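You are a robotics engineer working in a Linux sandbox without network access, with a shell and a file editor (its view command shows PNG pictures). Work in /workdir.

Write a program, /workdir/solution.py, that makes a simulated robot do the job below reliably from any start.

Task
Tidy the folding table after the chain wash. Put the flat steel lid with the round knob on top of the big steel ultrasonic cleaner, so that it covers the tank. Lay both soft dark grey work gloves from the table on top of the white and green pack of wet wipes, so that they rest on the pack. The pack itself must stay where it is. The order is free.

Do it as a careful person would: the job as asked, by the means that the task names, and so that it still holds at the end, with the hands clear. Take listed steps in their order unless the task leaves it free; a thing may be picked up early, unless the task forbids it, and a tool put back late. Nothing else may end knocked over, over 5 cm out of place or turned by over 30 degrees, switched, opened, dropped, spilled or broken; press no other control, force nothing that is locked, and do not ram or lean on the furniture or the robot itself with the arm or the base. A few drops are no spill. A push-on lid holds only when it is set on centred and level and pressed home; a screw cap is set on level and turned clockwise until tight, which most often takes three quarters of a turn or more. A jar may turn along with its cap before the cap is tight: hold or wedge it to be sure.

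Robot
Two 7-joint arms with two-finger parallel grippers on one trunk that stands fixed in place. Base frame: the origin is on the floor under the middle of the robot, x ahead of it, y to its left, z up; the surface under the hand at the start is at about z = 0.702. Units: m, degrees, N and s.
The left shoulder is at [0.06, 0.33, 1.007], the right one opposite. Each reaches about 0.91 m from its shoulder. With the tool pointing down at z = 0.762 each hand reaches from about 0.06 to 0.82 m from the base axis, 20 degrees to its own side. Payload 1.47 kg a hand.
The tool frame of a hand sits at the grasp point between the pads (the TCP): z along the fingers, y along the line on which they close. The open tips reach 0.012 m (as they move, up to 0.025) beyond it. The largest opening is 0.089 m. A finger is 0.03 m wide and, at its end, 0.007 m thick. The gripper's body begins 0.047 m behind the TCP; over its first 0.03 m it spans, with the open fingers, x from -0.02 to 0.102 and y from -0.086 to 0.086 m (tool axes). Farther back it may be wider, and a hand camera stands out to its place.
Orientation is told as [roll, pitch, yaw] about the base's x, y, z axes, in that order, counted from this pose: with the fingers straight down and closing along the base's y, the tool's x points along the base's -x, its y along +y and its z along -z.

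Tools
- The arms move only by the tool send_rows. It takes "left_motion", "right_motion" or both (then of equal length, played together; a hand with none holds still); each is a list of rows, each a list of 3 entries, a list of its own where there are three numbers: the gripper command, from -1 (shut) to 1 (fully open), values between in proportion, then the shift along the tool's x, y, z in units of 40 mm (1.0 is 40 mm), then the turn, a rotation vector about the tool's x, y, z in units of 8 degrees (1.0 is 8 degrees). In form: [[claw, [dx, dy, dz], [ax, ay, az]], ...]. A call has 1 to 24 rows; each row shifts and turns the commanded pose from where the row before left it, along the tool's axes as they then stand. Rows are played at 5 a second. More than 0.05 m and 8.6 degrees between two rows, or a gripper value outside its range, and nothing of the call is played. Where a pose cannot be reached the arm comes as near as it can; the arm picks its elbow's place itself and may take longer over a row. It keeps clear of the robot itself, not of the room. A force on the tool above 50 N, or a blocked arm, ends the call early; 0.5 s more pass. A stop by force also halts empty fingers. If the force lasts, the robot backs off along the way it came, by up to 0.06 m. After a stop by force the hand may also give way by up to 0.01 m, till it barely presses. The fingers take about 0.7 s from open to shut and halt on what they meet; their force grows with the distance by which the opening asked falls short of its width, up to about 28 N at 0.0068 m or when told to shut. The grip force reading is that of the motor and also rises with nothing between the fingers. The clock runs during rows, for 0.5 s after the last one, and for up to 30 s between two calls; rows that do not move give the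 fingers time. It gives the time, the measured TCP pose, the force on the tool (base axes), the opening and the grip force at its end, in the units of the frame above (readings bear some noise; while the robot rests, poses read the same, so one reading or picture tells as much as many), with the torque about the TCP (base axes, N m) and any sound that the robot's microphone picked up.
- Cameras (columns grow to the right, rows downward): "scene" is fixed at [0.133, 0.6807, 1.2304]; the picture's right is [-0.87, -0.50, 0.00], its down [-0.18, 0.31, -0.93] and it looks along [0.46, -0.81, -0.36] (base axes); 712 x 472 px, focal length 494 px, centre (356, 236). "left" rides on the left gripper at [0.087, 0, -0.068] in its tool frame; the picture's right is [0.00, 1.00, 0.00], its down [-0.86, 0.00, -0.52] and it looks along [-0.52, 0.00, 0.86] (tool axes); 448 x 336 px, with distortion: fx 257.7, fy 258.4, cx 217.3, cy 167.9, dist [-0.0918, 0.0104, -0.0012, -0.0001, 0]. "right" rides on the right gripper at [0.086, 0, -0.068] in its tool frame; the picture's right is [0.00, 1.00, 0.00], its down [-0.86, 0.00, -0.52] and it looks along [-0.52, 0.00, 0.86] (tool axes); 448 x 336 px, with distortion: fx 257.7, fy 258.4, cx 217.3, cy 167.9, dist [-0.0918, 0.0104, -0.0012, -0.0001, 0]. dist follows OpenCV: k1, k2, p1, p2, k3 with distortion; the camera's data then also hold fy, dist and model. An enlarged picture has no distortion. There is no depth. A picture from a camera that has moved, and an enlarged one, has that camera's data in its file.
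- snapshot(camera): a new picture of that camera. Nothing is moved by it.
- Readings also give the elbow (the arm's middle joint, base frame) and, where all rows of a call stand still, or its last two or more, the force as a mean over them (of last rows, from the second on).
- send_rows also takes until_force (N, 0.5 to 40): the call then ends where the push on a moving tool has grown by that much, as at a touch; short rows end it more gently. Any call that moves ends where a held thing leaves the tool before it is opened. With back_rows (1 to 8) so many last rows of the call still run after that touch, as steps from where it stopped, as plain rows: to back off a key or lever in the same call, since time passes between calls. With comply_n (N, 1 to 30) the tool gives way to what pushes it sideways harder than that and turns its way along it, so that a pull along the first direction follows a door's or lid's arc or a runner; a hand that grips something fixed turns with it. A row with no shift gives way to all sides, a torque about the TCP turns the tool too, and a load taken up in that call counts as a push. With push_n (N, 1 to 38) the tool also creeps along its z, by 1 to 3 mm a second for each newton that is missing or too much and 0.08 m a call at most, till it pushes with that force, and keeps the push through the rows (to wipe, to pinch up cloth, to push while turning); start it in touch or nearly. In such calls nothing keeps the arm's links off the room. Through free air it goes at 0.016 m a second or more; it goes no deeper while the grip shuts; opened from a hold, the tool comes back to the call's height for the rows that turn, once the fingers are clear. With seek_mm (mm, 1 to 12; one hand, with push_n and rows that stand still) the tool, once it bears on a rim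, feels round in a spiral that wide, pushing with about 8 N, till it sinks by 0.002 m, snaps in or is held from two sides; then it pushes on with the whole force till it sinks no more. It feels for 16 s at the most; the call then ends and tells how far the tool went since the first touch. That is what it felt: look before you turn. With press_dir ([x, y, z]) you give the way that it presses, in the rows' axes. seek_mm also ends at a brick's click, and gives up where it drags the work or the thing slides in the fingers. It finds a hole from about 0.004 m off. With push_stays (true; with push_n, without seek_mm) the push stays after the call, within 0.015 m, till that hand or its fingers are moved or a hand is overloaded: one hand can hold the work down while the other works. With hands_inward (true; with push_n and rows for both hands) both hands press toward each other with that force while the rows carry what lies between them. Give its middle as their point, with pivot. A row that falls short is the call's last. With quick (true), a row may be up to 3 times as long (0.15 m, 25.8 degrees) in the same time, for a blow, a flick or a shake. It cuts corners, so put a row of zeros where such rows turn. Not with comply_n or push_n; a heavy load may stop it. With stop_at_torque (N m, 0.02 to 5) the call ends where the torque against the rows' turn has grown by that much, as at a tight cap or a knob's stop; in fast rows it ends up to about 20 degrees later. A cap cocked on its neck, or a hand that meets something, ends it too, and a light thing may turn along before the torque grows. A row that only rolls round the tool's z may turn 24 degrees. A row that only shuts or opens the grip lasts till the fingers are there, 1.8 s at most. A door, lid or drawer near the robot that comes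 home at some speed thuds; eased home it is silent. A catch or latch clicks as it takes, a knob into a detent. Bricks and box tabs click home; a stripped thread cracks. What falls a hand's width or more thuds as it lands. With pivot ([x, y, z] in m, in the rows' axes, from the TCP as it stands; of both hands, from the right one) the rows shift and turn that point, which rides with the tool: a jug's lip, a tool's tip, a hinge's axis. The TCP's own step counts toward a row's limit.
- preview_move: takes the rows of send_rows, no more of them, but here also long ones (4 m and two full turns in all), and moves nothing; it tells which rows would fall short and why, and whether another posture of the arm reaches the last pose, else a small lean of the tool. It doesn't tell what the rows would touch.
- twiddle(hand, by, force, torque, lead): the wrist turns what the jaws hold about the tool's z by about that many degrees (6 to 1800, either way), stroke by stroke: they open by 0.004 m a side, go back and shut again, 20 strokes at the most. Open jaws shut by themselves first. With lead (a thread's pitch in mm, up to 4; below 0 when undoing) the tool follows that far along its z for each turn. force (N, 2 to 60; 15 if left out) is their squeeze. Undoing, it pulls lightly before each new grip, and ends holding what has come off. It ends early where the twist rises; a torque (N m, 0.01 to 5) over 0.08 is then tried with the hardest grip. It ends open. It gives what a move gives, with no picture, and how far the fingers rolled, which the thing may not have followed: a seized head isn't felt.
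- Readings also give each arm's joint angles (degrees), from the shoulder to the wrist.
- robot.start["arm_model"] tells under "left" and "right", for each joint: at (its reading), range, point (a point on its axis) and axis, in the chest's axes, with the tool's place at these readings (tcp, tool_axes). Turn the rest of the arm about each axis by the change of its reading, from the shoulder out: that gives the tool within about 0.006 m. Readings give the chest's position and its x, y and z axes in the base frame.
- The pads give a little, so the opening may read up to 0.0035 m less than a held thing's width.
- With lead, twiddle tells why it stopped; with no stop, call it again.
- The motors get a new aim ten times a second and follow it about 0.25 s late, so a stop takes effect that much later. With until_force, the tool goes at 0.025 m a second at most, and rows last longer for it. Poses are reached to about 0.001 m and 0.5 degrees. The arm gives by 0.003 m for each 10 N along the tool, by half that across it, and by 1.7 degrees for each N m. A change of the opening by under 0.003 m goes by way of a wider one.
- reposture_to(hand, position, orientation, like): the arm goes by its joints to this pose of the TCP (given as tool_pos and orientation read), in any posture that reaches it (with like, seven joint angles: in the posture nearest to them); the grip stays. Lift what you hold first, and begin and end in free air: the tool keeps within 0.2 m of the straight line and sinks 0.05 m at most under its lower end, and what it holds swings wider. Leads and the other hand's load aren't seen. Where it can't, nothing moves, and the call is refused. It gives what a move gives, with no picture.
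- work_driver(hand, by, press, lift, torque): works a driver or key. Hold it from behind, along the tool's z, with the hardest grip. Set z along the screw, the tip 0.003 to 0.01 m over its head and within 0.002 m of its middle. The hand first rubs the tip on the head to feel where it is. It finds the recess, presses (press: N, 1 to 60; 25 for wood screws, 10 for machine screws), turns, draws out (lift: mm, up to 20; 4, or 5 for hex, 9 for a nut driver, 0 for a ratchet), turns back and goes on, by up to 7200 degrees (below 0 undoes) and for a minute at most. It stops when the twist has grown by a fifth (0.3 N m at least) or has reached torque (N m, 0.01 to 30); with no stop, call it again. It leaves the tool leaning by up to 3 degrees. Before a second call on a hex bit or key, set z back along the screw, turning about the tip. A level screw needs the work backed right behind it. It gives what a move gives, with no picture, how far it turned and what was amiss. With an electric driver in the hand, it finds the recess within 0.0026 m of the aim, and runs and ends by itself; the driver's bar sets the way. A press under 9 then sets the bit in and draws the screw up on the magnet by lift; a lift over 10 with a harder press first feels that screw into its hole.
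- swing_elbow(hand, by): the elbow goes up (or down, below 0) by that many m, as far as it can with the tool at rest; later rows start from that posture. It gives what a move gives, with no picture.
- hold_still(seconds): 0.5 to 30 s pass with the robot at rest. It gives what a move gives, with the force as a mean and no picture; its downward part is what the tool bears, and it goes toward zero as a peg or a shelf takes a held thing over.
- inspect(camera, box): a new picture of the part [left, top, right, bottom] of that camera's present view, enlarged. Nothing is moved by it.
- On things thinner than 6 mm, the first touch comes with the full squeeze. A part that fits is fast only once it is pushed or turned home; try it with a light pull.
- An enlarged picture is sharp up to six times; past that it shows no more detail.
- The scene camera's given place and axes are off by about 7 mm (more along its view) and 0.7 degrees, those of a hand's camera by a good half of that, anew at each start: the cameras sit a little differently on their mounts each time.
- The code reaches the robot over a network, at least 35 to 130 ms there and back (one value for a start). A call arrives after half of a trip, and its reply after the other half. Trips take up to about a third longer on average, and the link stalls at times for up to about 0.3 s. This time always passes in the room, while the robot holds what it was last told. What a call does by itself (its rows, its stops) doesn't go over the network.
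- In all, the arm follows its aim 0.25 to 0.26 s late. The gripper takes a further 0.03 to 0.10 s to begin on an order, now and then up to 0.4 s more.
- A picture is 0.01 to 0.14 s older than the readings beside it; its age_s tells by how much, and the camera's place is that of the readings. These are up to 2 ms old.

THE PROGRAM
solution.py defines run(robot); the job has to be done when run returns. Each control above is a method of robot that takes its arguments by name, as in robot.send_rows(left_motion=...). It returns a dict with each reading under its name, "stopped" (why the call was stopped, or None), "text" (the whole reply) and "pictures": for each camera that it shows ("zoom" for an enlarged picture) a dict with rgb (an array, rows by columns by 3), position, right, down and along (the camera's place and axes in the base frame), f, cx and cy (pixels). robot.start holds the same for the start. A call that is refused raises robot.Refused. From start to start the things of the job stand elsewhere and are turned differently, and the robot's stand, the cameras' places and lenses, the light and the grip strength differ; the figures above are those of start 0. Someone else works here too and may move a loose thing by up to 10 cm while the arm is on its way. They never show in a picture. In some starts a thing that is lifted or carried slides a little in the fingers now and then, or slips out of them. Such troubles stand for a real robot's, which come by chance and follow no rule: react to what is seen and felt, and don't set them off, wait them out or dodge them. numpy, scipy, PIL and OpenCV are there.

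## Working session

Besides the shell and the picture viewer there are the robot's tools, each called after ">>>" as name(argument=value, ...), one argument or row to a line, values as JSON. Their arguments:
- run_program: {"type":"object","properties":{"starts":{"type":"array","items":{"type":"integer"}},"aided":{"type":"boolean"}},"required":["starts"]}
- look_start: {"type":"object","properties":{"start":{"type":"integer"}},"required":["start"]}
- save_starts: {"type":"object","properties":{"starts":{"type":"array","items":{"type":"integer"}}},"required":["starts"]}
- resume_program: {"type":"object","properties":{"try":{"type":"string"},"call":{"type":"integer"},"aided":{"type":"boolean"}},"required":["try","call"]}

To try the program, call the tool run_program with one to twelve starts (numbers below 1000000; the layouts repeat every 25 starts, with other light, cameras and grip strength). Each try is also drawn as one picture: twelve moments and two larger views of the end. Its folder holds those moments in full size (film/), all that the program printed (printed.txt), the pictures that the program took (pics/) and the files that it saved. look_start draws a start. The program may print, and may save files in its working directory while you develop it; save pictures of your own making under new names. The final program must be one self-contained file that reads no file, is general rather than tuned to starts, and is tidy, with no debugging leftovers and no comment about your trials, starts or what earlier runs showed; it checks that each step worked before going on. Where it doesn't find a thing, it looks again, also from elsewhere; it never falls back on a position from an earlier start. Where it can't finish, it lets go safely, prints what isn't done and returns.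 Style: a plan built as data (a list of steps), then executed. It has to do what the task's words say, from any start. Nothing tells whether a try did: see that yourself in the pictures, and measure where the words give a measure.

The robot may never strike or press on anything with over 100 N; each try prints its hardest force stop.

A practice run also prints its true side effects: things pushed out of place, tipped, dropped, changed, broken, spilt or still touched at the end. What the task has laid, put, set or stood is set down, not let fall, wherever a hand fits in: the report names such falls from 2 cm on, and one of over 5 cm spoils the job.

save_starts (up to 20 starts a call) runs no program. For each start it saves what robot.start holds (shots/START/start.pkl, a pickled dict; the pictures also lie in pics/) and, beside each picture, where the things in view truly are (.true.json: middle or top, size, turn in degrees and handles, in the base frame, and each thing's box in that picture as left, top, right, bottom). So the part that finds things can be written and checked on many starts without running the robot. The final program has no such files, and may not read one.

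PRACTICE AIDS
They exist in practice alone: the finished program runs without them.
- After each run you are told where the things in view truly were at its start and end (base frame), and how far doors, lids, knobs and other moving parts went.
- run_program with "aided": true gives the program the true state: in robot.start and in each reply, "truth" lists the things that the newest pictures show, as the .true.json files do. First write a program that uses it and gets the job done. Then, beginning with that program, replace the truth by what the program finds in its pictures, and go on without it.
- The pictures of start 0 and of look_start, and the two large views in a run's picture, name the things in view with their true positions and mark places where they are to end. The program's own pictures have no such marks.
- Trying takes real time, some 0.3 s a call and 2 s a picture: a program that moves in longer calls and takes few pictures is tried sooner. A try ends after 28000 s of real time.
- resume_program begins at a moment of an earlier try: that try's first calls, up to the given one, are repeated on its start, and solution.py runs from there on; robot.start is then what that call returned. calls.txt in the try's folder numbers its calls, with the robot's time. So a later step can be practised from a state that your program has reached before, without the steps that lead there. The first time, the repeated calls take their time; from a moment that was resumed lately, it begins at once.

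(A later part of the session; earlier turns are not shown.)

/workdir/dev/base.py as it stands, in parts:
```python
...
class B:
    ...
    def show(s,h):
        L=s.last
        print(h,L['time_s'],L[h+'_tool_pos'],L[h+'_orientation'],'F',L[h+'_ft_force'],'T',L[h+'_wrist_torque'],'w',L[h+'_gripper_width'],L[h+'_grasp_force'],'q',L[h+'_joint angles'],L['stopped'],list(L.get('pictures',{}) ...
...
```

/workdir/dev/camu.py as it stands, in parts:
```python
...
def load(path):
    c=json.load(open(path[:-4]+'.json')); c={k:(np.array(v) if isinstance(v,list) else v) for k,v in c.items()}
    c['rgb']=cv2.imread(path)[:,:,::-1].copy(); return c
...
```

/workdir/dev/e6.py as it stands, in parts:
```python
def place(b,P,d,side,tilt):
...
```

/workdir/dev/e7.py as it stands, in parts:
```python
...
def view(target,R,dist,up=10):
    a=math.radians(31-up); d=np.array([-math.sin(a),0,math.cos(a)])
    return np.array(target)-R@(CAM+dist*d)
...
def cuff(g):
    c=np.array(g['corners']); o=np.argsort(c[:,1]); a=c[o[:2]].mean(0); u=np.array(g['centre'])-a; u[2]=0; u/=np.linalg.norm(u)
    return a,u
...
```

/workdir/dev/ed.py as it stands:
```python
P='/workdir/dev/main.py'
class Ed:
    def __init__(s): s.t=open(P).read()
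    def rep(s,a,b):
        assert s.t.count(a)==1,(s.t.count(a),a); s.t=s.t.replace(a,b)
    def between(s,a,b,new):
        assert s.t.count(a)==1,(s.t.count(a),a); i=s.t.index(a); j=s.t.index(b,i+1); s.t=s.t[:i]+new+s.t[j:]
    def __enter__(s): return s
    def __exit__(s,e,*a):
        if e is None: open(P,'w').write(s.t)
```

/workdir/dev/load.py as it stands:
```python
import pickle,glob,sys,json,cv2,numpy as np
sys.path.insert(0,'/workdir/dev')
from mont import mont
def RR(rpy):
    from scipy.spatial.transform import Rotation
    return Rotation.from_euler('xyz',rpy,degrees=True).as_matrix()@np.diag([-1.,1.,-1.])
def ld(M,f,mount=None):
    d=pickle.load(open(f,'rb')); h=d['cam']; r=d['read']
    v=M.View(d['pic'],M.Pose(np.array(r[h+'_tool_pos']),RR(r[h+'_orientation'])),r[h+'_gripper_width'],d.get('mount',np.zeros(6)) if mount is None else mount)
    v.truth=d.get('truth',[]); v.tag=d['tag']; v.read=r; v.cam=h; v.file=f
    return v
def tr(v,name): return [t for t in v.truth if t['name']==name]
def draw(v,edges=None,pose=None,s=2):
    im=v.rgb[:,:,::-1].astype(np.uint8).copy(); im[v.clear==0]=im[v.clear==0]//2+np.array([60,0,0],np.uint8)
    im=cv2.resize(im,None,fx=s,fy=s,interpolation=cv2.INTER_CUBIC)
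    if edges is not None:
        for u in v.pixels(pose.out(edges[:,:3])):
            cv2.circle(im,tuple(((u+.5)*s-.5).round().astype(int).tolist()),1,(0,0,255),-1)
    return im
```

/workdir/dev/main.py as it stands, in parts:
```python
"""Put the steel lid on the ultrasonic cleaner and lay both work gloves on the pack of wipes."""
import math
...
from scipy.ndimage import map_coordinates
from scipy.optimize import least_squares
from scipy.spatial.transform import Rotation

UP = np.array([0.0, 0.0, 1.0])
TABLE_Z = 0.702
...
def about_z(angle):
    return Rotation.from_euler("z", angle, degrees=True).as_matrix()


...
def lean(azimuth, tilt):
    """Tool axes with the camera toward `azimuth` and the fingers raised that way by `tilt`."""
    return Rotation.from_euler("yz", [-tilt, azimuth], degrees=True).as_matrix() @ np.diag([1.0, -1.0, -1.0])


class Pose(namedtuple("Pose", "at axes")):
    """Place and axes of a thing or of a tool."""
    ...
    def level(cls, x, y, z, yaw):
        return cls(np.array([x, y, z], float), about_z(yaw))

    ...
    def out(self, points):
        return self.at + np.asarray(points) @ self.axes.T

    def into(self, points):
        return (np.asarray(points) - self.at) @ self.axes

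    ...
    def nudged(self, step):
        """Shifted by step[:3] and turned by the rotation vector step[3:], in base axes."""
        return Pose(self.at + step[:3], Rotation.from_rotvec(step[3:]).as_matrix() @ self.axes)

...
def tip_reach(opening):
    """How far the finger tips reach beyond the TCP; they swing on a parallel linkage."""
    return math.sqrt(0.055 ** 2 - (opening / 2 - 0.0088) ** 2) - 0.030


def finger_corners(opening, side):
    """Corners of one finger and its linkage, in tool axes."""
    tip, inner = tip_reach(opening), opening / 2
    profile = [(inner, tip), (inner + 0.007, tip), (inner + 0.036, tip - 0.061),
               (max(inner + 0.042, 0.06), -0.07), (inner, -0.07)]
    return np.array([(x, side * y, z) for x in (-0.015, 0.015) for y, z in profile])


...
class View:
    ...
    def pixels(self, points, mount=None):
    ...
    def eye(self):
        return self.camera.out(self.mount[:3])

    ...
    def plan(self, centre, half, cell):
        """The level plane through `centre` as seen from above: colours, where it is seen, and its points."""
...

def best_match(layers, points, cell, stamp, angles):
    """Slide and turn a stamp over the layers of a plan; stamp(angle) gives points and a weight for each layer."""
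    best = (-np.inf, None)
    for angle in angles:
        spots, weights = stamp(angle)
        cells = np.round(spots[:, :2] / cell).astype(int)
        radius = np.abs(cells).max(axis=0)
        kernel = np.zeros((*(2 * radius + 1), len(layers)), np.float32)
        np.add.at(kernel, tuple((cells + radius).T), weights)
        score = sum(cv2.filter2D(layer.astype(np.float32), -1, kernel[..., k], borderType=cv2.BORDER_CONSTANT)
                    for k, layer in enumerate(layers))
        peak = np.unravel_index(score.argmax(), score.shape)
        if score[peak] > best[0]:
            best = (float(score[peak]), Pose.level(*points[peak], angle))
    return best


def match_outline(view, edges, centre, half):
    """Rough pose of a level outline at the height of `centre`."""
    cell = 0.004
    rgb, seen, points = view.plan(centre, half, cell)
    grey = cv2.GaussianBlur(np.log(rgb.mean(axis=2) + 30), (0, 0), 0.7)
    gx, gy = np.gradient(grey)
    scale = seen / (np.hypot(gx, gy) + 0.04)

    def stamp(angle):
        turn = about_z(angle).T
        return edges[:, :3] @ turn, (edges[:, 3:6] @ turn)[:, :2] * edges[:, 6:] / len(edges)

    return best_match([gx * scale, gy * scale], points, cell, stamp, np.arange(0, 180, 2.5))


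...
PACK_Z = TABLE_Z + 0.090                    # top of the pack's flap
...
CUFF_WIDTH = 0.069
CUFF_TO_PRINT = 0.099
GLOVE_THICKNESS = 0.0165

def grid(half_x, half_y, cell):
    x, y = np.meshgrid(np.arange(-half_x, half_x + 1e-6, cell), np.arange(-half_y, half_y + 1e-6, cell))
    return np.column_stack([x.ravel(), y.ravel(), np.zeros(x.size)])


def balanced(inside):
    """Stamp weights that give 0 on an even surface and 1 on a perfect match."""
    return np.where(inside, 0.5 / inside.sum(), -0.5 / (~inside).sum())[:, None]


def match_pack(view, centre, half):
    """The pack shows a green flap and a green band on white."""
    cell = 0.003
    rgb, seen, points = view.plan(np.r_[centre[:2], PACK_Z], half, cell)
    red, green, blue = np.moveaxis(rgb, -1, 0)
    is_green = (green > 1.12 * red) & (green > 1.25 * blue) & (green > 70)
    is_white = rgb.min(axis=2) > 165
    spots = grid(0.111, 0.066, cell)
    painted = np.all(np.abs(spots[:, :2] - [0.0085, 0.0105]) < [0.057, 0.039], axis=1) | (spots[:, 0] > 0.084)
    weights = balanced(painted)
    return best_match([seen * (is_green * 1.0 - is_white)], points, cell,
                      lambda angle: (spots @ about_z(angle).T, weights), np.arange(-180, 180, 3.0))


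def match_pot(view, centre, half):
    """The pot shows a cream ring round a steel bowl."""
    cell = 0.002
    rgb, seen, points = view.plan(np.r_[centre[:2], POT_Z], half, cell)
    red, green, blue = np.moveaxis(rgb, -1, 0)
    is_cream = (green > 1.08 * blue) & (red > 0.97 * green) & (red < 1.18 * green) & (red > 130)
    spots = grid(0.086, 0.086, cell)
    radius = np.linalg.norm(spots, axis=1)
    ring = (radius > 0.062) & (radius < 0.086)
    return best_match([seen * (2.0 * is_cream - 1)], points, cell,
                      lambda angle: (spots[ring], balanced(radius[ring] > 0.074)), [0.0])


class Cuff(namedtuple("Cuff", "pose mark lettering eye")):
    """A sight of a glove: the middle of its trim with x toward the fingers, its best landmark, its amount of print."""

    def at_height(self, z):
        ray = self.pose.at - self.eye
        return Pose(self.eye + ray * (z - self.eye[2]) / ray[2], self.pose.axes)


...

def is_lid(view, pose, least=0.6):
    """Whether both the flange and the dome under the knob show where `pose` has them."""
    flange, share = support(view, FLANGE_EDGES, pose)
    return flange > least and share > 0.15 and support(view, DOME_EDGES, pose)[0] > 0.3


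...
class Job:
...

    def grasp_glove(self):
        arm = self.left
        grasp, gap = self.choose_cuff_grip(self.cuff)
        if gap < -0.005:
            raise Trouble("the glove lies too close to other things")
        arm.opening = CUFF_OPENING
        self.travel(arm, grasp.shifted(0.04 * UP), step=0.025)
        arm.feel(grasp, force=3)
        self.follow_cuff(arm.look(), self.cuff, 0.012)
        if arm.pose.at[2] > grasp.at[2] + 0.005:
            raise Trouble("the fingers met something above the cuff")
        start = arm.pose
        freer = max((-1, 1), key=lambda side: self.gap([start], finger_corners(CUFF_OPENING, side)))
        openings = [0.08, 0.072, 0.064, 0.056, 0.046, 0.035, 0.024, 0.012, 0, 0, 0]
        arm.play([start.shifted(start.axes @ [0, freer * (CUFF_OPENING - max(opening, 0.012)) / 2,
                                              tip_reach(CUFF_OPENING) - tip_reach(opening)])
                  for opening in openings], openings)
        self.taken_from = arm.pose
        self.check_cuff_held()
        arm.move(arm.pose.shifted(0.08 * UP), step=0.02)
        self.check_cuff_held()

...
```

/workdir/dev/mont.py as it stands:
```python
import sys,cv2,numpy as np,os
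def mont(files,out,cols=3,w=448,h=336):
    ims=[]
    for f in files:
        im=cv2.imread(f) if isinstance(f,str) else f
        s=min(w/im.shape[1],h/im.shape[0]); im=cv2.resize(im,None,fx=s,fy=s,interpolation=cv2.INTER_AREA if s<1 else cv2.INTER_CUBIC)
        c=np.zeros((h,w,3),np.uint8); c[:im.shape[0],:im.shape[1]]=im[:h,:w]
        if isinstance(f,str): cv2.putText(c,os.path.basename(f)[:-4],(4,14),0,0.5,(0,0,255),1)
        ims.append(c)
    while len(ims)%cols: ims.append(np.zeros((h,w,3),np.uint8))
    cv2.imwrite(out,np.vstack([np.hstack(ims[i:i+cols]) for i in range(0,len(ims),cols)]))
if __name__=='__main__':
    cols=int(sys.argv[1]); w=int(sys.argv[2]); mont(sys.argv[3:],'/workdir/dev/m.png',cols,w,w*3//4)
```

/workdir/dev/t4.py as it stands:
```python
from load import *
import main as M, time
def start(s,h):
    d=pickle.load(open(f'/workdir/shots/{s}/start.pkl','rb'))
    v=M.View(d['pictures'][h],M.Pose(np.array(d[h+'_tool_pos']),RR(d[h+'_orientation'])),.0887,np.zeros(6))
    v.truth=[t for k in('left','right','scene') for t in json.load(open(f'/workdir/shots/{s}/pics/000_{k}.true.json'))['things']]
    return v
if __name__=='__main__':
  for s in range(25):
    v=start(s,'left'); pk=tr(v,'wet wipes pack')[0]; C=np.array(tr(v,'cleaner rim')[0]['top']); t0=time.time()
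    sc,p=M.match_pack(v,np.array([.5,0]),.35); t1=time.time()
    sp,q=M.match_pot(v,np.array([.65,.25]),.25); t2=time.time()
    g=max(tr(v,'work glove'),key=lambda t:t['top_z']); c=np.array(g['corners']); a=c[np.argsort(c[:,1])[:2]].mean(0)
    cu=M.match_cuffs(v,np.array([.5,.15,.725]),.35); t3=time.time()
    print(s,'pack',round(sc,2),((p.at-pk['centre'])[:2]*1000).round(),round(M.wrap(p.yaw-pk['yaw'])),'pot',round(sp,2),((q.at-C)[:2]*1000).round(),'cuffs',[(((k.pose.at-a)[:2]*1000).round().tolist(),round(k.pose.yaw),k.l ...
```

View /workdir/dev/m.png

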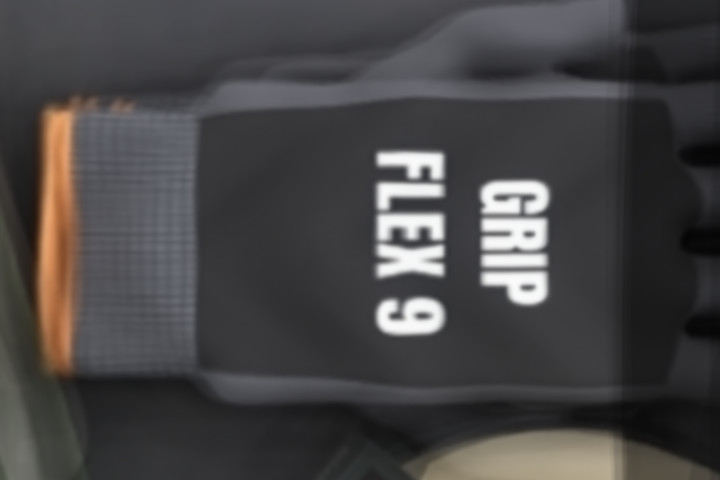

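```bash
cd /workdir/dev && cp main.py main_v1.py && python - <<'E'
from ed import Ed
with Ed() as e:
    e.rep("from scipy.optimize import least_squares\n","from scipy.optimize import least_squares, minimize\n")
    e.rep("from scipy.spatial.transform import Rotation\n","from scipy.spatial.transform import Rotation\nfrom scipy.special import expit\n")
    e.between("def best_match(","def match_outline(",'''def match_stamp(layers, cell, stamp, angles):
    """Slide and turn a stamp over the layers of a plan; give the best score and its angle at every place.

    stamp(angle) gives the stamp's points and their weights, one column for each layer.
    """
    scores = []
    for angle in angles:
        spots, weights = stamp(angle)
        cells = np.round(spots[:, :2] / cell).astype(int)
        radius = np.abs(cells).max(axis=0)
        kernel = np.zeros((*(2 * radius + 1), len(layers)), np.float32)
        np.add.at(kernel, tuple((cells + radius).T), weights)
        scores.append(sum(cv2.filter2D(layer.astype(np.float32), -1, kernel[..., k], borderType=cv2.BORDER_CONSTANT)
                          for k, layer in enumerate(layers)))
    return np.max(scores, axis=0), np.asarray(angles)[np.argmax(scores, axis=0)]


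def best_match(points, scores, angles):
    peak = np.unravel_index(scores.argmax(), scores.shape)
    return float(scores[peak]), Pose.level(*points[peak], angles[peak])


''')
    e.rep("best_match([gx * scale, gy * scale], points, cell, stamp, np.arange(0, 180, 2.5))","best_match(points, *match_stamp([gx * scale, gy * scale], cell, stamp, np.arange(0, 180, 2.5)))")
    e.rep('''best_match([seen * (is_green * 1.0 - is_white)], points, cell,
                      lambda angle: (spots @ about_z(angle).T, weights), np.arange(-180, 180, 3.0))''','''best_match(points, *match_stamp([seen * (is_green * 1.0 - is_white)], cell,
                                           partial(turned, spots, weights), np.arange(-180, 180, 3.0)))''')
    e.rep('''    ring = (radius > 0.062) & (radius < 0.086)
    return best_match([seen * (2.0 * is_cream - 1)], points, cell,
                      lambda angle: (spots[ring], balanced(radius[ring] > 0.074)), [0.0])''','''    ring = (radius > 0.062) & (radius < 0.086)
    return best_match(points, *match_stamp([seen * (2.0 * is_cream - 1)], cell,
                                           partial(turned, spots[ring], balanced(radius[ring] > 0.074)), [0.0]))''')
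    e.rep('''def match_pack(view''','''def turned(spots, weights, angle):
    return spots @ about_z(angle).T, weights


def match_pack(view''')
    e.between("class Cuff(","def is_lid(",'''def print_stamp():
    """A disc of points on a glove's back, with weights of zero mean and unit length that are high on the words."""
    words = [(-0.0209, -0.0043, -0.0089, 0.0226), (-0.0209, -0.0043, -0.0237, -0.0145),
             (0.0054, 0.0218, -0.0153, 0.0153)]
    spots = grid(0.033, 0.033, 0.001)
    spots = spots[np.linalg.norm(spots, axis=1) < 0.033]
    x, y = spots[:, 0], spots[:, 1]
    ink = sum(expit(np.array([x - x0, x1 - x, y - y0, y1 - y]) / 0.0008).prod(axis=0) for x0, x1, y0, y1 in words)
    ink -= ink.mean()
    return spots, ink / np.linalg.norm(ink)


PRINT_SPOTS, PRINT_WEIGHTS = print_stamp()
FAINT = 12.0 ** 2 * len(PRINT_SPOTS)        # contrast below which a likeness means nothing


def likeness(view, glove):
    """Correlation of the picture with the print of a glove. A glove's pose is that of its print, x to the fingers."""
    grey = map_coordinates(view.grey, view.pixels(glove.out(PRINT_SPOTS)).T[::-1], order=1, mode="nearest")
    return grey @ PRINT_WEIGHTS / math.sqrt(grey.var() * len(grey) + FAINT)


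def fit_print(views, guess, tilting=False):
    """The pose near `guess` at which the print suits all views best, and its least likeness."""
    ray = (guess.at - views[-1].eye) / (guess.at[2] - views[-1].eye[2])
    moves = np.zeros((6, 6))
    moves[:3, :3] = [[0.002, 0, 0], [0, 0.002, 0], 0.01 * ray]
    moves[3:, 3:] = [[0, 0, 0.08], [0, 0.2, 0], [0.2, 0, 0]]
    moves = moves if tilting else moves[:4]
    simplex = np.vstack([np.zeros(len(moves)), np.eye(len(moves))])
    best = minimize(lambda values: -sum(likeness(view, guess.nudged(values @ moves)) for view in views), simplex[0],
                    method="Nelder-Mead", options={"initial_simplex": simplex, "xatol": 0.03, "fatol": 2e-4})
    glove = guess.nudged(best.x @ moves)
    return glove, min(likeness(view, glove) for view in views)


def match_gloves(view):
    """All gloves that show their print, the highest first."""
    cell, found = 0.002, []
    for z in TABLE_Z + 0.025, PACK_Z + 0.015:
        rgb, seen, points = view.plan(view.middle(z), min(0.45, view.eye[2] - z), cell)
        grey = rgb.mean(axis=2)
        total, squares = (match_stamp([layer], cell, partial(turned, PRINT_SPOTS, 1.0), [0])[0]
                          for layer in (grey, grey ** 2))
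        scores, angles = match_stamp([grey], cell, partial(turned, PRINT_SPOTS, PRINT_WEIGHTS[:, None]),
                                     np.arange(-180, 180, 10.0))
        scores *= seen / np.sqrt(np.abs(squares - total ** 2 / len(PRINT_SPOTS)) + FAINT)
        for _ in range(4):
            score, rough = best_match(points, scores, angles)
            scores[np.linalg.norm(points - rough.at, axis=2) < 0.03] = 0
            if score > 0.42:
                found.append(fit_print([view], rough))
    gloves = []
    for glove, score in sorted(found, key=lambda pair: -pair[1]):
        apart = [np.linalg.norm(np.cross(glove.at - view.eye, other.at - view.eye))
                 / np.linalg.norm(other.at - view.eye) for other in gloves]
        if score > LEAST_LIKENESS and TABLE_Z < glove.at[2] < PACK_Z + 0.06 and min(apart, default=1) > 0.035:
            gloves.append(glove)
    return sorted(gloves, key=lambda glove: -glove.at[2])


def match_trim(view, cuff):
    """Centre a cuff's pose on its orange trim; None where the trim does not show."""
    rgb, seen, points = view.plan(cuff.at, 0.06, 0.001)
    red, green, blue = np.moveaxis(rgb, -1, 0)
    hue = (green - blue) / np.maximum(red - blue, 1)
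    local = cuff.into(points[seen & (red > 1.4 * blue) & (red > blue + 40) & (hue > 0.2) & (hue < 0.68)])
    middle = np.zeros(3)
    for depth in 0.015, 0.007:
        trim = local[np.all(np.abs(local - middle)[:, :2] < [depth, 0.048], axis=1)]
        if len(trim) < 100:
            return None
        middle[0] = np.median(trim[:, 0])
    low, high = np.percentile(trim[:, 1], [2, 98])
    if high - low < 0.6 * CUFF_WIDTH:
        return None
    middle[1] = np.clip(0, *sorted([low + CUFF_WIDTH / 2, high - CUFF_WIDTH / 2]))
    return Pose(cuff.out(middle), cuff.axes)


''')
    e.rep("CUFF_TO_PRINT = 0.099\n","CUFF_TO_PRINT = 0.1005\nLEAST_LIKENESS = 0.55\n")
E
cat > t12.py <<'E'
from load import *
import main as M, time
from t4 import start
M.LEAST_LIKENESS=.45
import numpy as np
def rep(v,name):
    t0=time.time(); G=M.match_gloves(v); T=tr(v,'work glove'); out=[]
    for g in G:
        d=[np.linalg.norm(g.at[:2]-np.array(t['centre'][:2]))+.3*abs(g.at[2]-t['top_z']) for t in T]
        t=T[int(np.argmin(d))] if T and min(d)<.035 else None
        out.append((round(M.likeness(v,g),2),round((g.at[2]-t['top_z']+.002)*1000) if t else 'FALSE',round(g.at[2]*1000)))
    return out,time.time()-t0
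if __name__=='__main__':
  for D in sys.argv[1:]:
    if D=='starts':
        print([(s,rep(start(s,'left'),s)[0]) for s in range(25)]); continue
    o=[]
    for f in sorted(glob.glob(f'{D}/v*.pkl'))[:58]:
        v=ld(M,f)
        if v.cam=='left' and v.tag!='grasp_glove': r,dt=rep(v,f); o.append(f.split('/')[-1][1:7]+str(r).replace('np.float64','').replace(' ',''))
    print(D,round(dt,2),' '.join(o))
E
python t12.py starts ../runs/013_start{0,1,2} | sed 's/np.float64//g'
```

```text
[(0, [((0.6), 'FALSE', 801), ((0.54), 'FALSE', 784), ((0.56), 'FALSE', 771), ((0.92), 1, 736), ((0.55), 'FALSE', 721)]), (1, [((0.57), 'FALSE', 763), ((0.56), 'FALSE', 752), ((0.93), 14, 749), ((0.58), 'FALSE', 726)]), (2, [((0.58), 'FALSE', 851), ((0.56), 'FALSE', 765), ((0.92), 8, 743), ((0.56), 'FALSE', 714)]), (3, [((0.59), 'FALSE', 812), ((0.93), 6, 741), ((0.57), 'FALSE', 723)]), (4, [((0.57), 'FALSE', 764), ((0.58), 'FALSE', 756), ((0.91), 2, 737)]), (5, [((0.59), 'FALSE', 810), ((0.56), 'FALSE', 793), ((0.93), -1, 734), ((0.55), 'FALSE', 713)]), (6, [((0.59), 'FALSE', 816), ((0.51), 'FALSE', 796), ((0.92), 15, 750), ((0.6), 'FALSE', 749), ((0.57), 'FALSE', 737), ((0.56), 'FALSE', 724)]), (7, [((0.46), 'FALSE', 848), ((0.53), 'FALSE', 841), ((0.9), 9, 744), ((0.52), 'FALSE', 733), ((0.53), 'FALSE', 718)]), (8, [((0.6), 'FALSE', 823), ((0.92), 8, 743), ((0.56), 'FALSE', 729)]), (9, [((0.56), 'FALSE', 796), ((0.94), 9, 744), ((0.57), 'FALSE', 724), ((0.56), 'FALSE', 715), ((0.6), 'FALSE', 704)]), (10, [((0.56), 'FALSE', 843), ((0.53), 'FALSE', 819), ((0.57), 'FALSE', 750), ((0.94), 8, 743), ((0.57), 'FALSE', 706)]), (11, [((0.59), 'FALSE', 820), ((0.93), 7, 742)]), (12, [((0.51), 'FALSE', 784), ((0.93), 11, 746)]), (13, [((0.56), 'FALSE', 848), ((0.6), 'FALSE', 804), ((0.91), 6, 741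)]), (14, [((0.59), 'FALSE', 811), ((0.92), 9, 744), ((0.57), 'FALSE', 710)]), (15, [((0.56), 'FALSE', 846), ((0.53), 'FALSE', 824), ((0.51), 'FALSE', 788), ((0.93), 10, 745), ((0.56), 'FALSE', 710)]), (16, [((0.56), 'FALSE', 821), ((0.58), 'FALSE', 754), ((0.92), 6, 741)]), (17, [((0.55), 'FALSE', 791), ((0.94), 8, 743), ((0.6), 'FALSE', 710), ((0.56), 'FALSE', 707)]), (18, [((0.56), 'FALSE', 822), ((0.58), 'FALSE', 822), ((0.92), 5, 740), ((0.57), 'FALSE', 737), ((0.6), 'FALSE', 724)]), (19, [((0.57), 'FALSE', 795), ((0.55), 'FALSE', 742), ((0.93), 1, 736)]), (20, [((0.56), 'FALSE', 852), ((0.92), 18, 753), ((0.57), 'FALSE', 738), ((0.57), 'FALSE', 737)]), (21, [((0.6), 'FALSE', 805), ((0.56), 'FALSE', 789), ((0.93), 13, 748), ((0.56), 'FALSE', 709)]), (22, [((0.6), 'FALSE', 809), ((0.53), 'FALSE', 808), ((0.93), 11, 746), ((0.58), 'FALSE', 702)]), (23, [((0.56), 'FALSE', 832), ((0.57), 'FALSE', 755), ((0.92), 4, 739), ((0.58), 'FALSE', 713)]), (24, [((0.53), 'FALSE', 742), ((0.92), 1, 736), ((0.54), 'FALSE', 735)])]
../runs/013_start0 1.94 01_fin[((0.6),'FALSE',808),((0.55),'FALSE',763),((0.54),'FALSE',759),((0.92),5,740),((0.55),'FALSE',727)] 18_cal[((0.57),'FALSE',812),((0.59),'FALSE',808),((0.47),'FALSE',750),((0.76),14,749),((0.55),'FALSE',721)] 19_cal[((0.55),'FALSE',822),((0.57),'FALSE',792),((0.6),'FALSE',772),((0.55),'FALSE',757),((0.57),'FALSE',752),((0.58),'FALSE',730)] 20_fin[((0.56),'FALSE',811),((0.6),'FALSE',778),((0.57),'FALSE',755),((0.57),'FALSE',730),((0.53),'FALSE',720)] 21_fin[((0.55),'FALSE',814),((0.54),'FALSE',813),((0.59),'FALSE',774),((0.9),10,745),((0.54),'FALSE',707)] 22_fin[((0.59),'FALSE',763),((0.89),5,740),((0.52),'FALSE',721)] 23_cou[((0.58),'FALSE',841),((0.55),'FALSE',816),((0.59),'FALSE',802),((0.87),5,740)] 24_fin[((0.58),'FALSE',842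),((0.55),'FALSE',815),((0.59),'FALSE',802),((0.87),5,740)] 25_fin[((0.56),'FALSE',820),((0.59),'FALSE',808),((0.58),'FALSE',762),((0.89),3,738),((0.53),'FALSE',737)] 26_fin[((0.57),'FALSE',826),((0.84),2,737),((0.52),'FALSE',717)] 27_fin[((0.5),'FALSE',808),((0.54),'FALSE',794),((0.82),1,736),((0.52),'FALSE',710)] 29_cou[((0.53),'FALSE',846),((0.54),'FALSE',812),((0.59),'FALSE',801),((0.87),7,742)] 30_fin[((0.53),'FALSE',847),((0.54),'FALSE',812),((0.59),'FALSE',802),((0.87),5,740)] 31_fin[((0.59),'FALSE',808),((0.54),'FALSE',791),((0.89),4,739)] 32_fin[((0.58),'FALSE',822),((0.47),'FALSE',786),((0.84),1,736),((0.51),'FALSE',718)] 33_fin[((0.54),'FALSE',794),((0.49),'FALSE',768),((0.82),1,736),((0.51),'FALSE',710)] 35_cou[((0.54),'FALSE',843),((0.54),'FALSE',813),((0.59),'FALSE',803),((0.87),6,741)] 36_fin[((0.53),'FALSE',845),((0.54),'FALSE',811),((0.59),'FALSE',803),((0.87),5,740)] 37_fin[((0.59),'FALSE',807),((0.52),'FALSE',790),((0.89),5,740)] 38_fin[((0.46),'FALSE',790),((0.58),'FALSE',776),((0.84),2,737),((0.51),'FALSE',715)] 39_fin[((0.5),'FALSE',809),((0.6),'FALSE',801),((0.82),2,737)] 41_cou[((0.53),'FALSE',850),((0.54),'FALSE',814),((0.59),'FALSE',802),((0.87),5,740)] 42_fin[((0.52),'FALSE',837),((0.54),'FALSE',813),((0.59),'FALSE',802),((0.87),6,741)] 43_fin[((0.53),'FALSE',847),((0.59),'FALSE',806),((0.53),'FALSE',793),((0.89),5,740)] 44_fin[((0.45),'FALSE',842),((0.49),'FALSE',797),((0.59),'FALSE',777),((0.84),1,736),((0.54),'FALSE',709)] 45_fin[((0.5),'FALSE',809),((0.54),'FALSE',795),((0.82),1,736),((0.5),'FALSE',710)] 47_che[((0.55),'FALSE',810),((0.88),1,810),((0.59),'FALSE',804),((0.88),4,722)] 48_fin[((0.87),1,810),((0.55),'FALSE',809),((0.59),'FALSE',805),((0.88),4,722)] 49_fin[((0.58),'FALSE',812),((0.87),-1,808),((0.54),'FALSE',798),((0.58),'FALSE',779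),((0.9),3,721)] 50_fin[((0.59),'FALSE',815),((0.53),'FALSE',796),((0.56),'FALSE',782),((0.85),2,720)] 51_fin[((0.48),'FALSE',818),((0.55),'FALSE',808),((0.57),'FALSE',795),((0.59),'FALSE',793),((0.83),0,718)] 53_che[((0.58),'FALSE',846),((0.88),0,809),((0.86),-18,805),((0.55),'FALSE',804),((0.57),'FALSE',719),((0.57),'FALSE',702)] 54_fin[((0.88),0,809),((0.86),-19,804),((0.57),'FALSE',745)] 55_fin[((0.53),'FALSE',776),((0.55),'FALSE',725),((0.53),'FALSE',704)] 56_fin[((0.79),-1,808),((0.68),-20,803),((0.57),'FALSE',776),((0.65),'FALSE',770)] 57_fin[((0.52),'FALSE',817),((0.85),0,809),((0.79),-21,802),((0.55),'FALSE',755),((0.6),'FALSE',733)] 58_fin[((0.55),'FALSE',842),((0.88),0,809),((0.8),-19,804),((0.54),'FALSE',801),((0.49),'FALSE',723)]
../runs/013_start1 2.49 01_fin[((0.59),'FALSE',763),((0.94),15,750),((0.56),'FALSE',748),((0.58),'FALSE',723)] 18_cal[((0.57),'FALSE',823),((0.72),22,757),((0.55),'FALSE',739)] 19_cal[((0.57),'FALSE',765),((0.55),'FALSE',742),((0.54),'FALSE',734)] 20_fin[((0.53),'FALSE',783),((0.57),'FALSE',759),((0.54),'FALSE',741)] 21_fin[((0.56),'FALSE',851),((0.57),'FALSE',814),((0.92),11,746)] 22_fin[((0.55),'FALSE',833),((0.6),'FALSE',753),((0.91),8,743),((0.5),'FALSE',742)] 23_cou[((0.59),'FALSE',841),((0.47),'FALSE',836),((0.9),5,740),((0.53),'FALSE',711)] 24_fin[((0.46),'FALSE',838),((0.58),'FALSE',809),((0.89),4,739),((0.52),'FALSE',714)] 25_fin[((0.54),'FALSE',787),((0.86),2,737),((0.53),'FALSE',710)] 26_fin[((0.52),'FALSE',803),((0.85),1,736),((0.52),'FALSE',711)] 28_che[((0.59),'FALSE',848),((0.47),'FALSE',836),((0.9),1,810),((0.9),5,723)] 29_fin[((0.47),'FALSE',837),((0.9),1,810),((0.91),5,723)] 30_fin[((0.55),'FALSE',819),((0.58),'FALSE',806),((0.53),'FALSE',793),((0.88),3,721)] 31_fin[((0.48),'FALSE',812),((0.5),'FALSE',812),((0.52),'FALSE',794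),((0.86),1,719)] 33_che[((0.48),'FALSE',835),((0.78),5,813),((0.49),'FALSE',810),((0.87),-27,807),((0.58),'FALSE',758)] 34_fin[((0.48),'FALSE',838),((0.47),'FALSE',825),((0.78),7,815),((0.87),-28,806),((0.57),'FALSE',754),((0.58),'FALSE',732)] 35_fin[((0.54),'FALSE',839),((0.87),3,837),((0.56),3,811),((0.56),'FALSE',786),((0.59),'FALSE',743)] 36_fin[((0.88),-5,829),((0.54),'FALSE',798),((0.62),-19,789),((0.59),'FALSE',747)] 37_fin[((0.55),'FALSE',831),((0.61),'FALSE',816),((0.61),'FALSE',807),((0.5),'FALSE',755)] 38_fin[((0.72),9,817),((0.83),-30,804),((0.58),'FALSE',745),((0.49),'FALSE',718),((0.55),'FALSE',704)] 39_fin[((0.64),-6,828),((0.57),'FALSE',786),((0.59),'FALSE',768),((0.52),'FALSE',725),((0.63),'FALSE',708)] 40_fin[((0.57),'FALSE',817),((0.75),-2,806),((0.56),'FALSE',797),((0.79),-42,792)] 41_fin[((0.56),'FALSE',813),((0.74),0,808),((0.55),'FALSE',795),((0.79),-41,793)] 42_fin[((0.87),2,836),((0.57),19,827),((0.56),'FALSE',789),((0.55),'FALSE',750),((0.59),'FALSE',745)] 43_fin[((0.87),-5,829),((0.53),'FALSE',794),((0.6),-20,788),((0.56),'FALSE',761),((0.59),'FALSE',747)] 44_fin[((0.61),'FALSE',817),((0.6),'FALSE',808),((0.49),'FALSE',761),((0.54),'FALSE',705),((0.59),'FALSE',703)] 45_fin[((0.55),'FALSE',822),((0.71),4,812),((0.83),-32,802),((0.58),'FALSE',748)] 46_fin[((0.63),-6,828),((0.58),'FALSE',788),((0.59),'FALSE',775),((0.62),'FALSE',711)] 47_fin[((0.57),'FALSE',819),((0.45),'FALSE',815),((0.75),0,808),((0.79),-42,792)] 48_fin[((0.58),'FALSE',816),((0.75),1,809),((0.78),-43,791),((0.55),'FALSE',784)] 49_fin[((0.87),3,837),((0.55),12,820),((0.56),'FALSE',796),((0.54),'FALSE',749),((0.59),'FALSE',747)] 50_fin[((0.88),-5,829),((0.55),'FALSE',800),((0.62),-16,792),((0.56),'FALSE',743),((0.55),'FALSE',738)] 51_fin[((0.61),'FALSE',820),((0.61),'FALSE',807),((0.51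),'FALSE',744),((0.6),'FALSE',711),((0.47),'FALSE',705)] 52_fin[((0.72),7,815),((0.83),-30,804),((0.58),'FALSE',740),((0.5),'FALSE',713)] 53_fin[((0.61),-9,825),((0.53),'FALSE',787),((0.58),'FALSE',786),((0.59),'FALSE',773),((0.63),'FALSE',703)] 54_fin[((0.57),'FALSE',817),((0.75),1,809),((0.79),-42,792),((0.54),'FALSE',722)] 55_fin[((0.57),'FALSE',816),((0.75),1,809),((0.79),-42,792),((0.56),'FALSE',731)] 56_fin[((0.87),2,836),((0.55),13,821),((0.56),'FALSE',791),((0.55),'FALSE',737)] 57_fin[((0.88),-5,829),((0.53),'FALSE',802),((0.61),-17,791),((0.59),'FALSE',746)] 58_fin[((0.55),'FALSE',833),((0.61),'FALSE',806),((0.61),'FALSE',806),((0.55),'FALSE',732),((0.5),'FALSE',719),((0.61),'FALSE',715)]
../runs/013_start2 2.37 01_fin[((0.54),'FALSE',830),((0.53),'FALSE',823),((0.55),'FALSE',765),((0.92),7,742),((0.57),'FALSE',712)] 18_cal[((0.55),'FALSE',804),((0.53),'FALSE',759),((0.83),18,753),((0.53),'FALSE',749)] 19_cal[((0.53),'FALSE',791),((0.54),'FALSE',773),((0.55),'FALSE',770)] 20_fin[((0.55),'FALSE',774),((0.55),'FALSE',768),((0.53),'FALSE',759)] 21_fin[((0.61),'FALSE',814),((0.59),'FALSE',803),((0.54),'FALSE',771),((0.94),17,752)] 22_fin[((0.58),'FALSE',848),((0.94),11,746)] 23_cou[((0.58),'FALSE',846),((0.55),'FALSE',816),((0.56),'FALSE',768),((0.92),9,744)] 24_fin[((0.59),'FALSE',845),((0.54),'FALSE',793),((0.54),'FALSE',765),((0.92),10,745)] 25_fin[((0.91),4,739),((0.55),'FALSE',711)] 26_fin[((0.88),3,738),((0.5),'FALSE',712)] 28_cou[((0.59),'FALSE',846),((0.53),'FALSE',834),((0.55),'FALSE',778),((0.92),9,744)] 29_fin[((0.58),'FALSE',844),((0.54),'FALSE',772),((0.55),'FALSE',771),((0.92),10,745)] 30_fin[((0.57),'FALSE',850),((0.53),'FALSE',817),((0.55),'FALSE',762),((0.94),10,745),((0.6),'FALSE',733)] 31_fin[((0.52),'FALSE',843),((0.91),4,739),((0.55),'FALSE',711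)] 32_fin[((0.89),3,738),((0.5),'FALSE',711)] 34_che[((0.93),4,814),((0.57),'FALSE',783),((0.57),'FALSE',745),((0.92),9,727)] 35_fin[((0.93),3,813),((0.56),'FALSE',784),((0.57),'FALSE',746),((0.93),7,725)] 36_fin[((0.58),'FALSE',830),((0.46),'FALSE',819),((0.5),'FALSE',807),((0.92),3,721)] 37_fin[((0.52),'FALSE',833),((0.49),'FALSE',821),((0.55),'FALSE',752),((0.89),2,720)] 39_che[((0.92),0,830),((0.55),'FALSE',784),((0.54),'FALSE',741),((0.58),'FALSE',725)] 40_fin[((0.92),1,831),((0.53),'FALSE',793),((0.53),'FALSE',732),((0.58),'FALSE',715)] 41_fin[((0.92),8,838),((0.6),'FALSE',832),((0.53),'FALSE',822),((0.59),'FALSE',819),((0.5),'FALSE',706)] 42_fin[((0.92),8,838),((0.55),'FALSE',815),((0.61),'FALSE',797),((0.53),'FALSE',795),((0.56),'FALSE',744),((0.56),'FALSE',733)] 43_fin[((0.66),'FALSE',818),((0.53),'FALSE',749),((0.61),'FALSE',737),((0.57),'FALSE',705)] 44_fin[((0.92),6,836),((0.55),'FALSE',813),((0.63),'FALSE',754),((0.5),'FALSE',736)] 45_fin[((0.56),'FALSE',792),((0.61),'FALSE',778)] 46_fin[((0.93),-1,829),((0.55),'FALSE',801),((0.54),'FALSE',731),((0.57),'FALSE',719)] 47_fin[((0.93),0,830),((0.55),'FALSE',736),((0.54),'FALSE',714),((0.57),'FALSE',708)] 48_fin[((0.92),8,838),((0.59),'FALSE',824),((0.56),'FALSE',822),((0.51),'FALSE',820)] 49_fin[((0.92),8,838),((0.54),'FALSE',819),((0.6),'FALSE',797)] 50_fin[((0.55),'FALSE',845),((0.66),'FALSE',822),((0.52),'FALSE',745),((0.57),'FALSE',721),((0.61),'FALSE',718)] 51_fin[((0.92),6,836),((0.63),'FALSE',753),((0.5),'FALSE',718)] 52_fin[((0.52),'FALSE',802),((0.55),'FALSE',796),((0.61),'FALSE',768)] 53_fin[((0.92),-1,829),((0.54),'FALSE',732),((0.54),'FALSE',705)] 54_fin[((0.92),-1,829),((0.54),'FALSE',739)] 55_fin[((0.6),'FALSE',839),((0.92),9,839),((0.55),'FALSE',828),((0.57),'FALSE',815),((0.46),'FALSE',722),((0.54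),'FALSE',714)] 56_fin[((0.92),7,837),((0.55),'FALSE',829),((0.54),'FALSE',814),((0.6),'FALSE',798),((0.56),'FALSE',751)] 57_fin[((0.66),'FALSE',816),((0.61),'FALSE',730),((0.53),'FALSE',719)] 58_fin[((0.92),6,836),((0.56),'FALSE',815),((0.63),'FALSE',757),((0.5),'FALSE',728)]
```

```bash
cd /workdir/dev && python - <<'E'
from ed import Ed
with Ed() as e:
    e.between("def likeness(","def fit_print(",'''def sample_print(view, glove):
    """The brightness at the stamp's points. A glove's pose is that of its print, with x toward the fingers."""
    return map_coordinates(view.grey, view.pixels(glove.out(PRINT_SPOTS)).T[::-1], order=1, mode="nearest")


def likeness(view, glove):
    grey = sample_print(view, glove)
    return grey @ PRINT_WEIGHTS / math.sqrt(grey.var() * len(grey) + FAINT)


def shows_print(view, glove, least):
    """Whether two bright lines of like brightness stand on dark cloth there."""
    grey, inked = sample_print(view, glove), PRINT_WEIGHTS > PRINT_WEIGHTS.max() / 2
    ground = np.percentile(grey[~inked], 70)
    dim, bright = sorted(grey[inked & (side * PRINT_SPOTS[:, 0] > 0)].mean() for side in (-1, 1))
    return ground < 0.75 * dim and dim - ground > 0.5 * (bright - ground) and likeness(view, glove) > least


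''')
    e.rep('''    """The pose near `guess` at which the print suits all views best, and its least likeness."""''','''    """The pose near `guess` at which the print suits all views best."""''')
    e.rep('''    glove = guess.nudged(best.x @ moves)
    return glove, min(likeness(view, glove) for view in views)
''','''    return guess.nudged(best.x @ moves)
''')
    e.between("        for _ in range(4):\n            score, rough","    return sorted(gloves",'''        for _ in range(8):
            rough = best_match(points, scores, angles)[1]
            scores[np.linalg.norm(points - rough.at, axis=2) < 0.03] = 0
            if shows_print(view, rough, 0.45):
                found.append(fit_print([view], rough))
    gloves = []
    for glove in sorted(found, key=lambda glove: -likeness(view, glove)):
        apart = [np.linalg.norm(np.cross(glove.at - view.eye, other.at - view.eye))
                 / np.linalg.norm(other.at - view.eye) for other in gloves]
        plausible = TABLE_Z < glove.at[2] < PACK_Z + 0.06 and min(apart, default=1) > 0.035
        if plausible and shows_print(view, glove, LEAST_LIKENESS):
            gloves.append(glove)
''')
E
cat > t12.py <<'E'
from load import *
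import main as M, time
from t4 import start
from multiprocessing import Pool
cv2.setNumThreads(1)
def rep(f):
    v=start(f,'left') if isinstance(f,int) else ld(M,f)
    if not isinstance(f,int) and (v.cam!='left' or v.tag=='grasp_glove'): return None
    t0=time.time(); G=M.match_gloves(v); T=tr(v,'work glove'); out=[]
    for g in G:
        d=[np.linalg.norm(g.at[:2]-np.array(t['centre'][:2]))+.3*abs(g.at[2]-t['top_z']) for t in T]
        out.append((round(float(M.likeness(v,g)),2),bool(T and min(d)<.04),round(g.at[2]*1000)))
    return str(f)[-32:],out,time.time()-t0
if __name__=='__main__':
    fs=[]
    for D in sys.argv[1:]: fs+=list(range(25)) if D=='starts' else sorted(glob.glob(f'{D}/v*.pkl'))[:58]
    R=[r for r in Pool(2).map(rep,fs) if r]
    print(len(R),'views',np.mean([r[2] for r in R]).round(2),'s; true',np.percentile([o[0] for r in R for o in r[1] if o[1]],[0,5,25,50,100]),sum(o[1] for r in R for o in r[1]))
    print('false',[(r[0][-24:-10],o[0],o[2]) for r in R for o in r[1] if not o[1]][:25])
    print('checks',[(r[0][-24:-15],[(o[0],o[2]) for o in r[1]]) for r in R if 'check' in r[0]])
E
python t12.py starts ../runs/013_start{0,1,2}
```

```text
141 views 1.86 s; true [0.6   0.715 0.835 0.88  0.94 ] 151
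false [('', 0.57, 710), ('', 0.58, 713), ('alibrate_left_', 0.57, 812), ('tart0/v49_find', 0.58, 779), ('tart0/v50_find', 0.56, 782), ('rt0/v53_check_', 0.57, 702), ('tart0/v54_find', 0.56, 711), ('tart0/v55_find', 0.55, 725), ('tart0/v58_find', 0.55, 842), ('alibrate_left_', 0.57, 823), ('tart1/v41_find', 0.56, 730), ('tart2/v44_find', 0.56, 775), ('tart2/v51_find', 0.56, 772), ('tart2/v58_find', 0.56, 774)]
checks [('rt0/v47_c', [(0.88, 810), (0.88, 722)]), ('rt0/v53_c', [(0.88, 809), (0.86, 805), (0.57, 702)]), ('rt1/v28_c', [(0.9, 809), (0.9, 723)]), ('rt1/v33_c', [(0.78, 813), (0.87, 807)]), ('rt2/v34_c', [(0.93, 814), (0.92, 727)]), ('rt2/v39_c', [(0.92, 830)])]
```

```bash
cd /workdir/dev && sed -i 's/^LEAST_LIKENESS = 0.55/LEAST_LIKENESS = 0.64/' main.py && python - <<'E'
from ed import Ed
with Ed() as e:
    e.between("def finger_corners(","# -------------------------------------------------------------------- vision",'''def finger_points(opening, side):
    """Points along the edges of one finger and its linkage, in tool axes."""
    tip, inner = tip_reach(opening), opening / 2
    profile = np.array([(inner, tip), (inner + 0.007, tip), (inner + 0.036, tip - 0.061),
                        (max(inner + 0.042, 0.06), -0.07), (inner, -0.07), (inner, tip)])
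    outline = np.linspace(profile[:-1], profile[1:], 8, endpoint=False).reshape(-1, 2)
    return np.array([(x, side * y, z) for x in (-0.015, 0.015) for y, z in outline])


def hand_points(opening):
    """Points on the skin of fingers, camera, gripper body and wrist, in tool axes."""
    slabs = [(-0.02, 0.02, 0.04, -0.047), (0.07, 0.102, 0.02, -0.047), (0.02, 0.102, 0.02, -0.08),
             (-0.07, 0.02, 0.03, -0.082), (-0.07, 0.07, 0.045, -0.14),
             (-0.055, 0.055, 0.055, -0.2), (-0.055, 0.055, 0.055, -0.28)]
    body = [(x, y, z) for back, front, half, z in slabs
            for x in np.linspace(back, front, 5) for y in np.linspace(-half, half, 5)]
    return np.vstack([finger_points(opening, -1), finger_points(opening, 1), body])


''')
    e.t=e.t.replace("finger_corners(","finger_points(")
E
cat > t13.py <<'E'
from load import *
import main as M
c=json.load(open('/workdir/start0/pics/000_scene.json')); 
cam=M.Pose(np.array(c['position']),np.array([c['right'],c['down'],c['along']]).T)
ims=[]
for f,P,o,box in (('/workdir/runs/013_start0/film/01_22s.png',M.Pose(np.array([.33,.4,1.13]),M.lean(0,15)),.0887,(150,0,490,260)),('/workdir/start0/pics/000_scene.png',M.Pose(np.array([.3438,.1879,1.2085]),M.lean(180,0)),.0887,(330,0,580,150))):
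    im=cv2.imread(f); print(im.shape); s=3; im=cv2.resize(im,None,fx=s,fy=s,interpolation=cv2.INTER_CUBIC)
    L=cam.into(P.out(M.hand_points(o))); u=L[:,:2]/L[:,2:]*c['f']+[c['cx'],c['cy']]
    for q in u: cv2.circle(im,tuple(((q+.5)*s).astype(int).tolist()),2,(0,0,255),-1)
    ims.append(im[box[1]*s:box[3]*s,box[0]*s:box[2]*s])
mont(ims,'m.png',2,900,700)
E
python t13.py
```

```text
(400, 640, 3)
(472, 712, 3)
```

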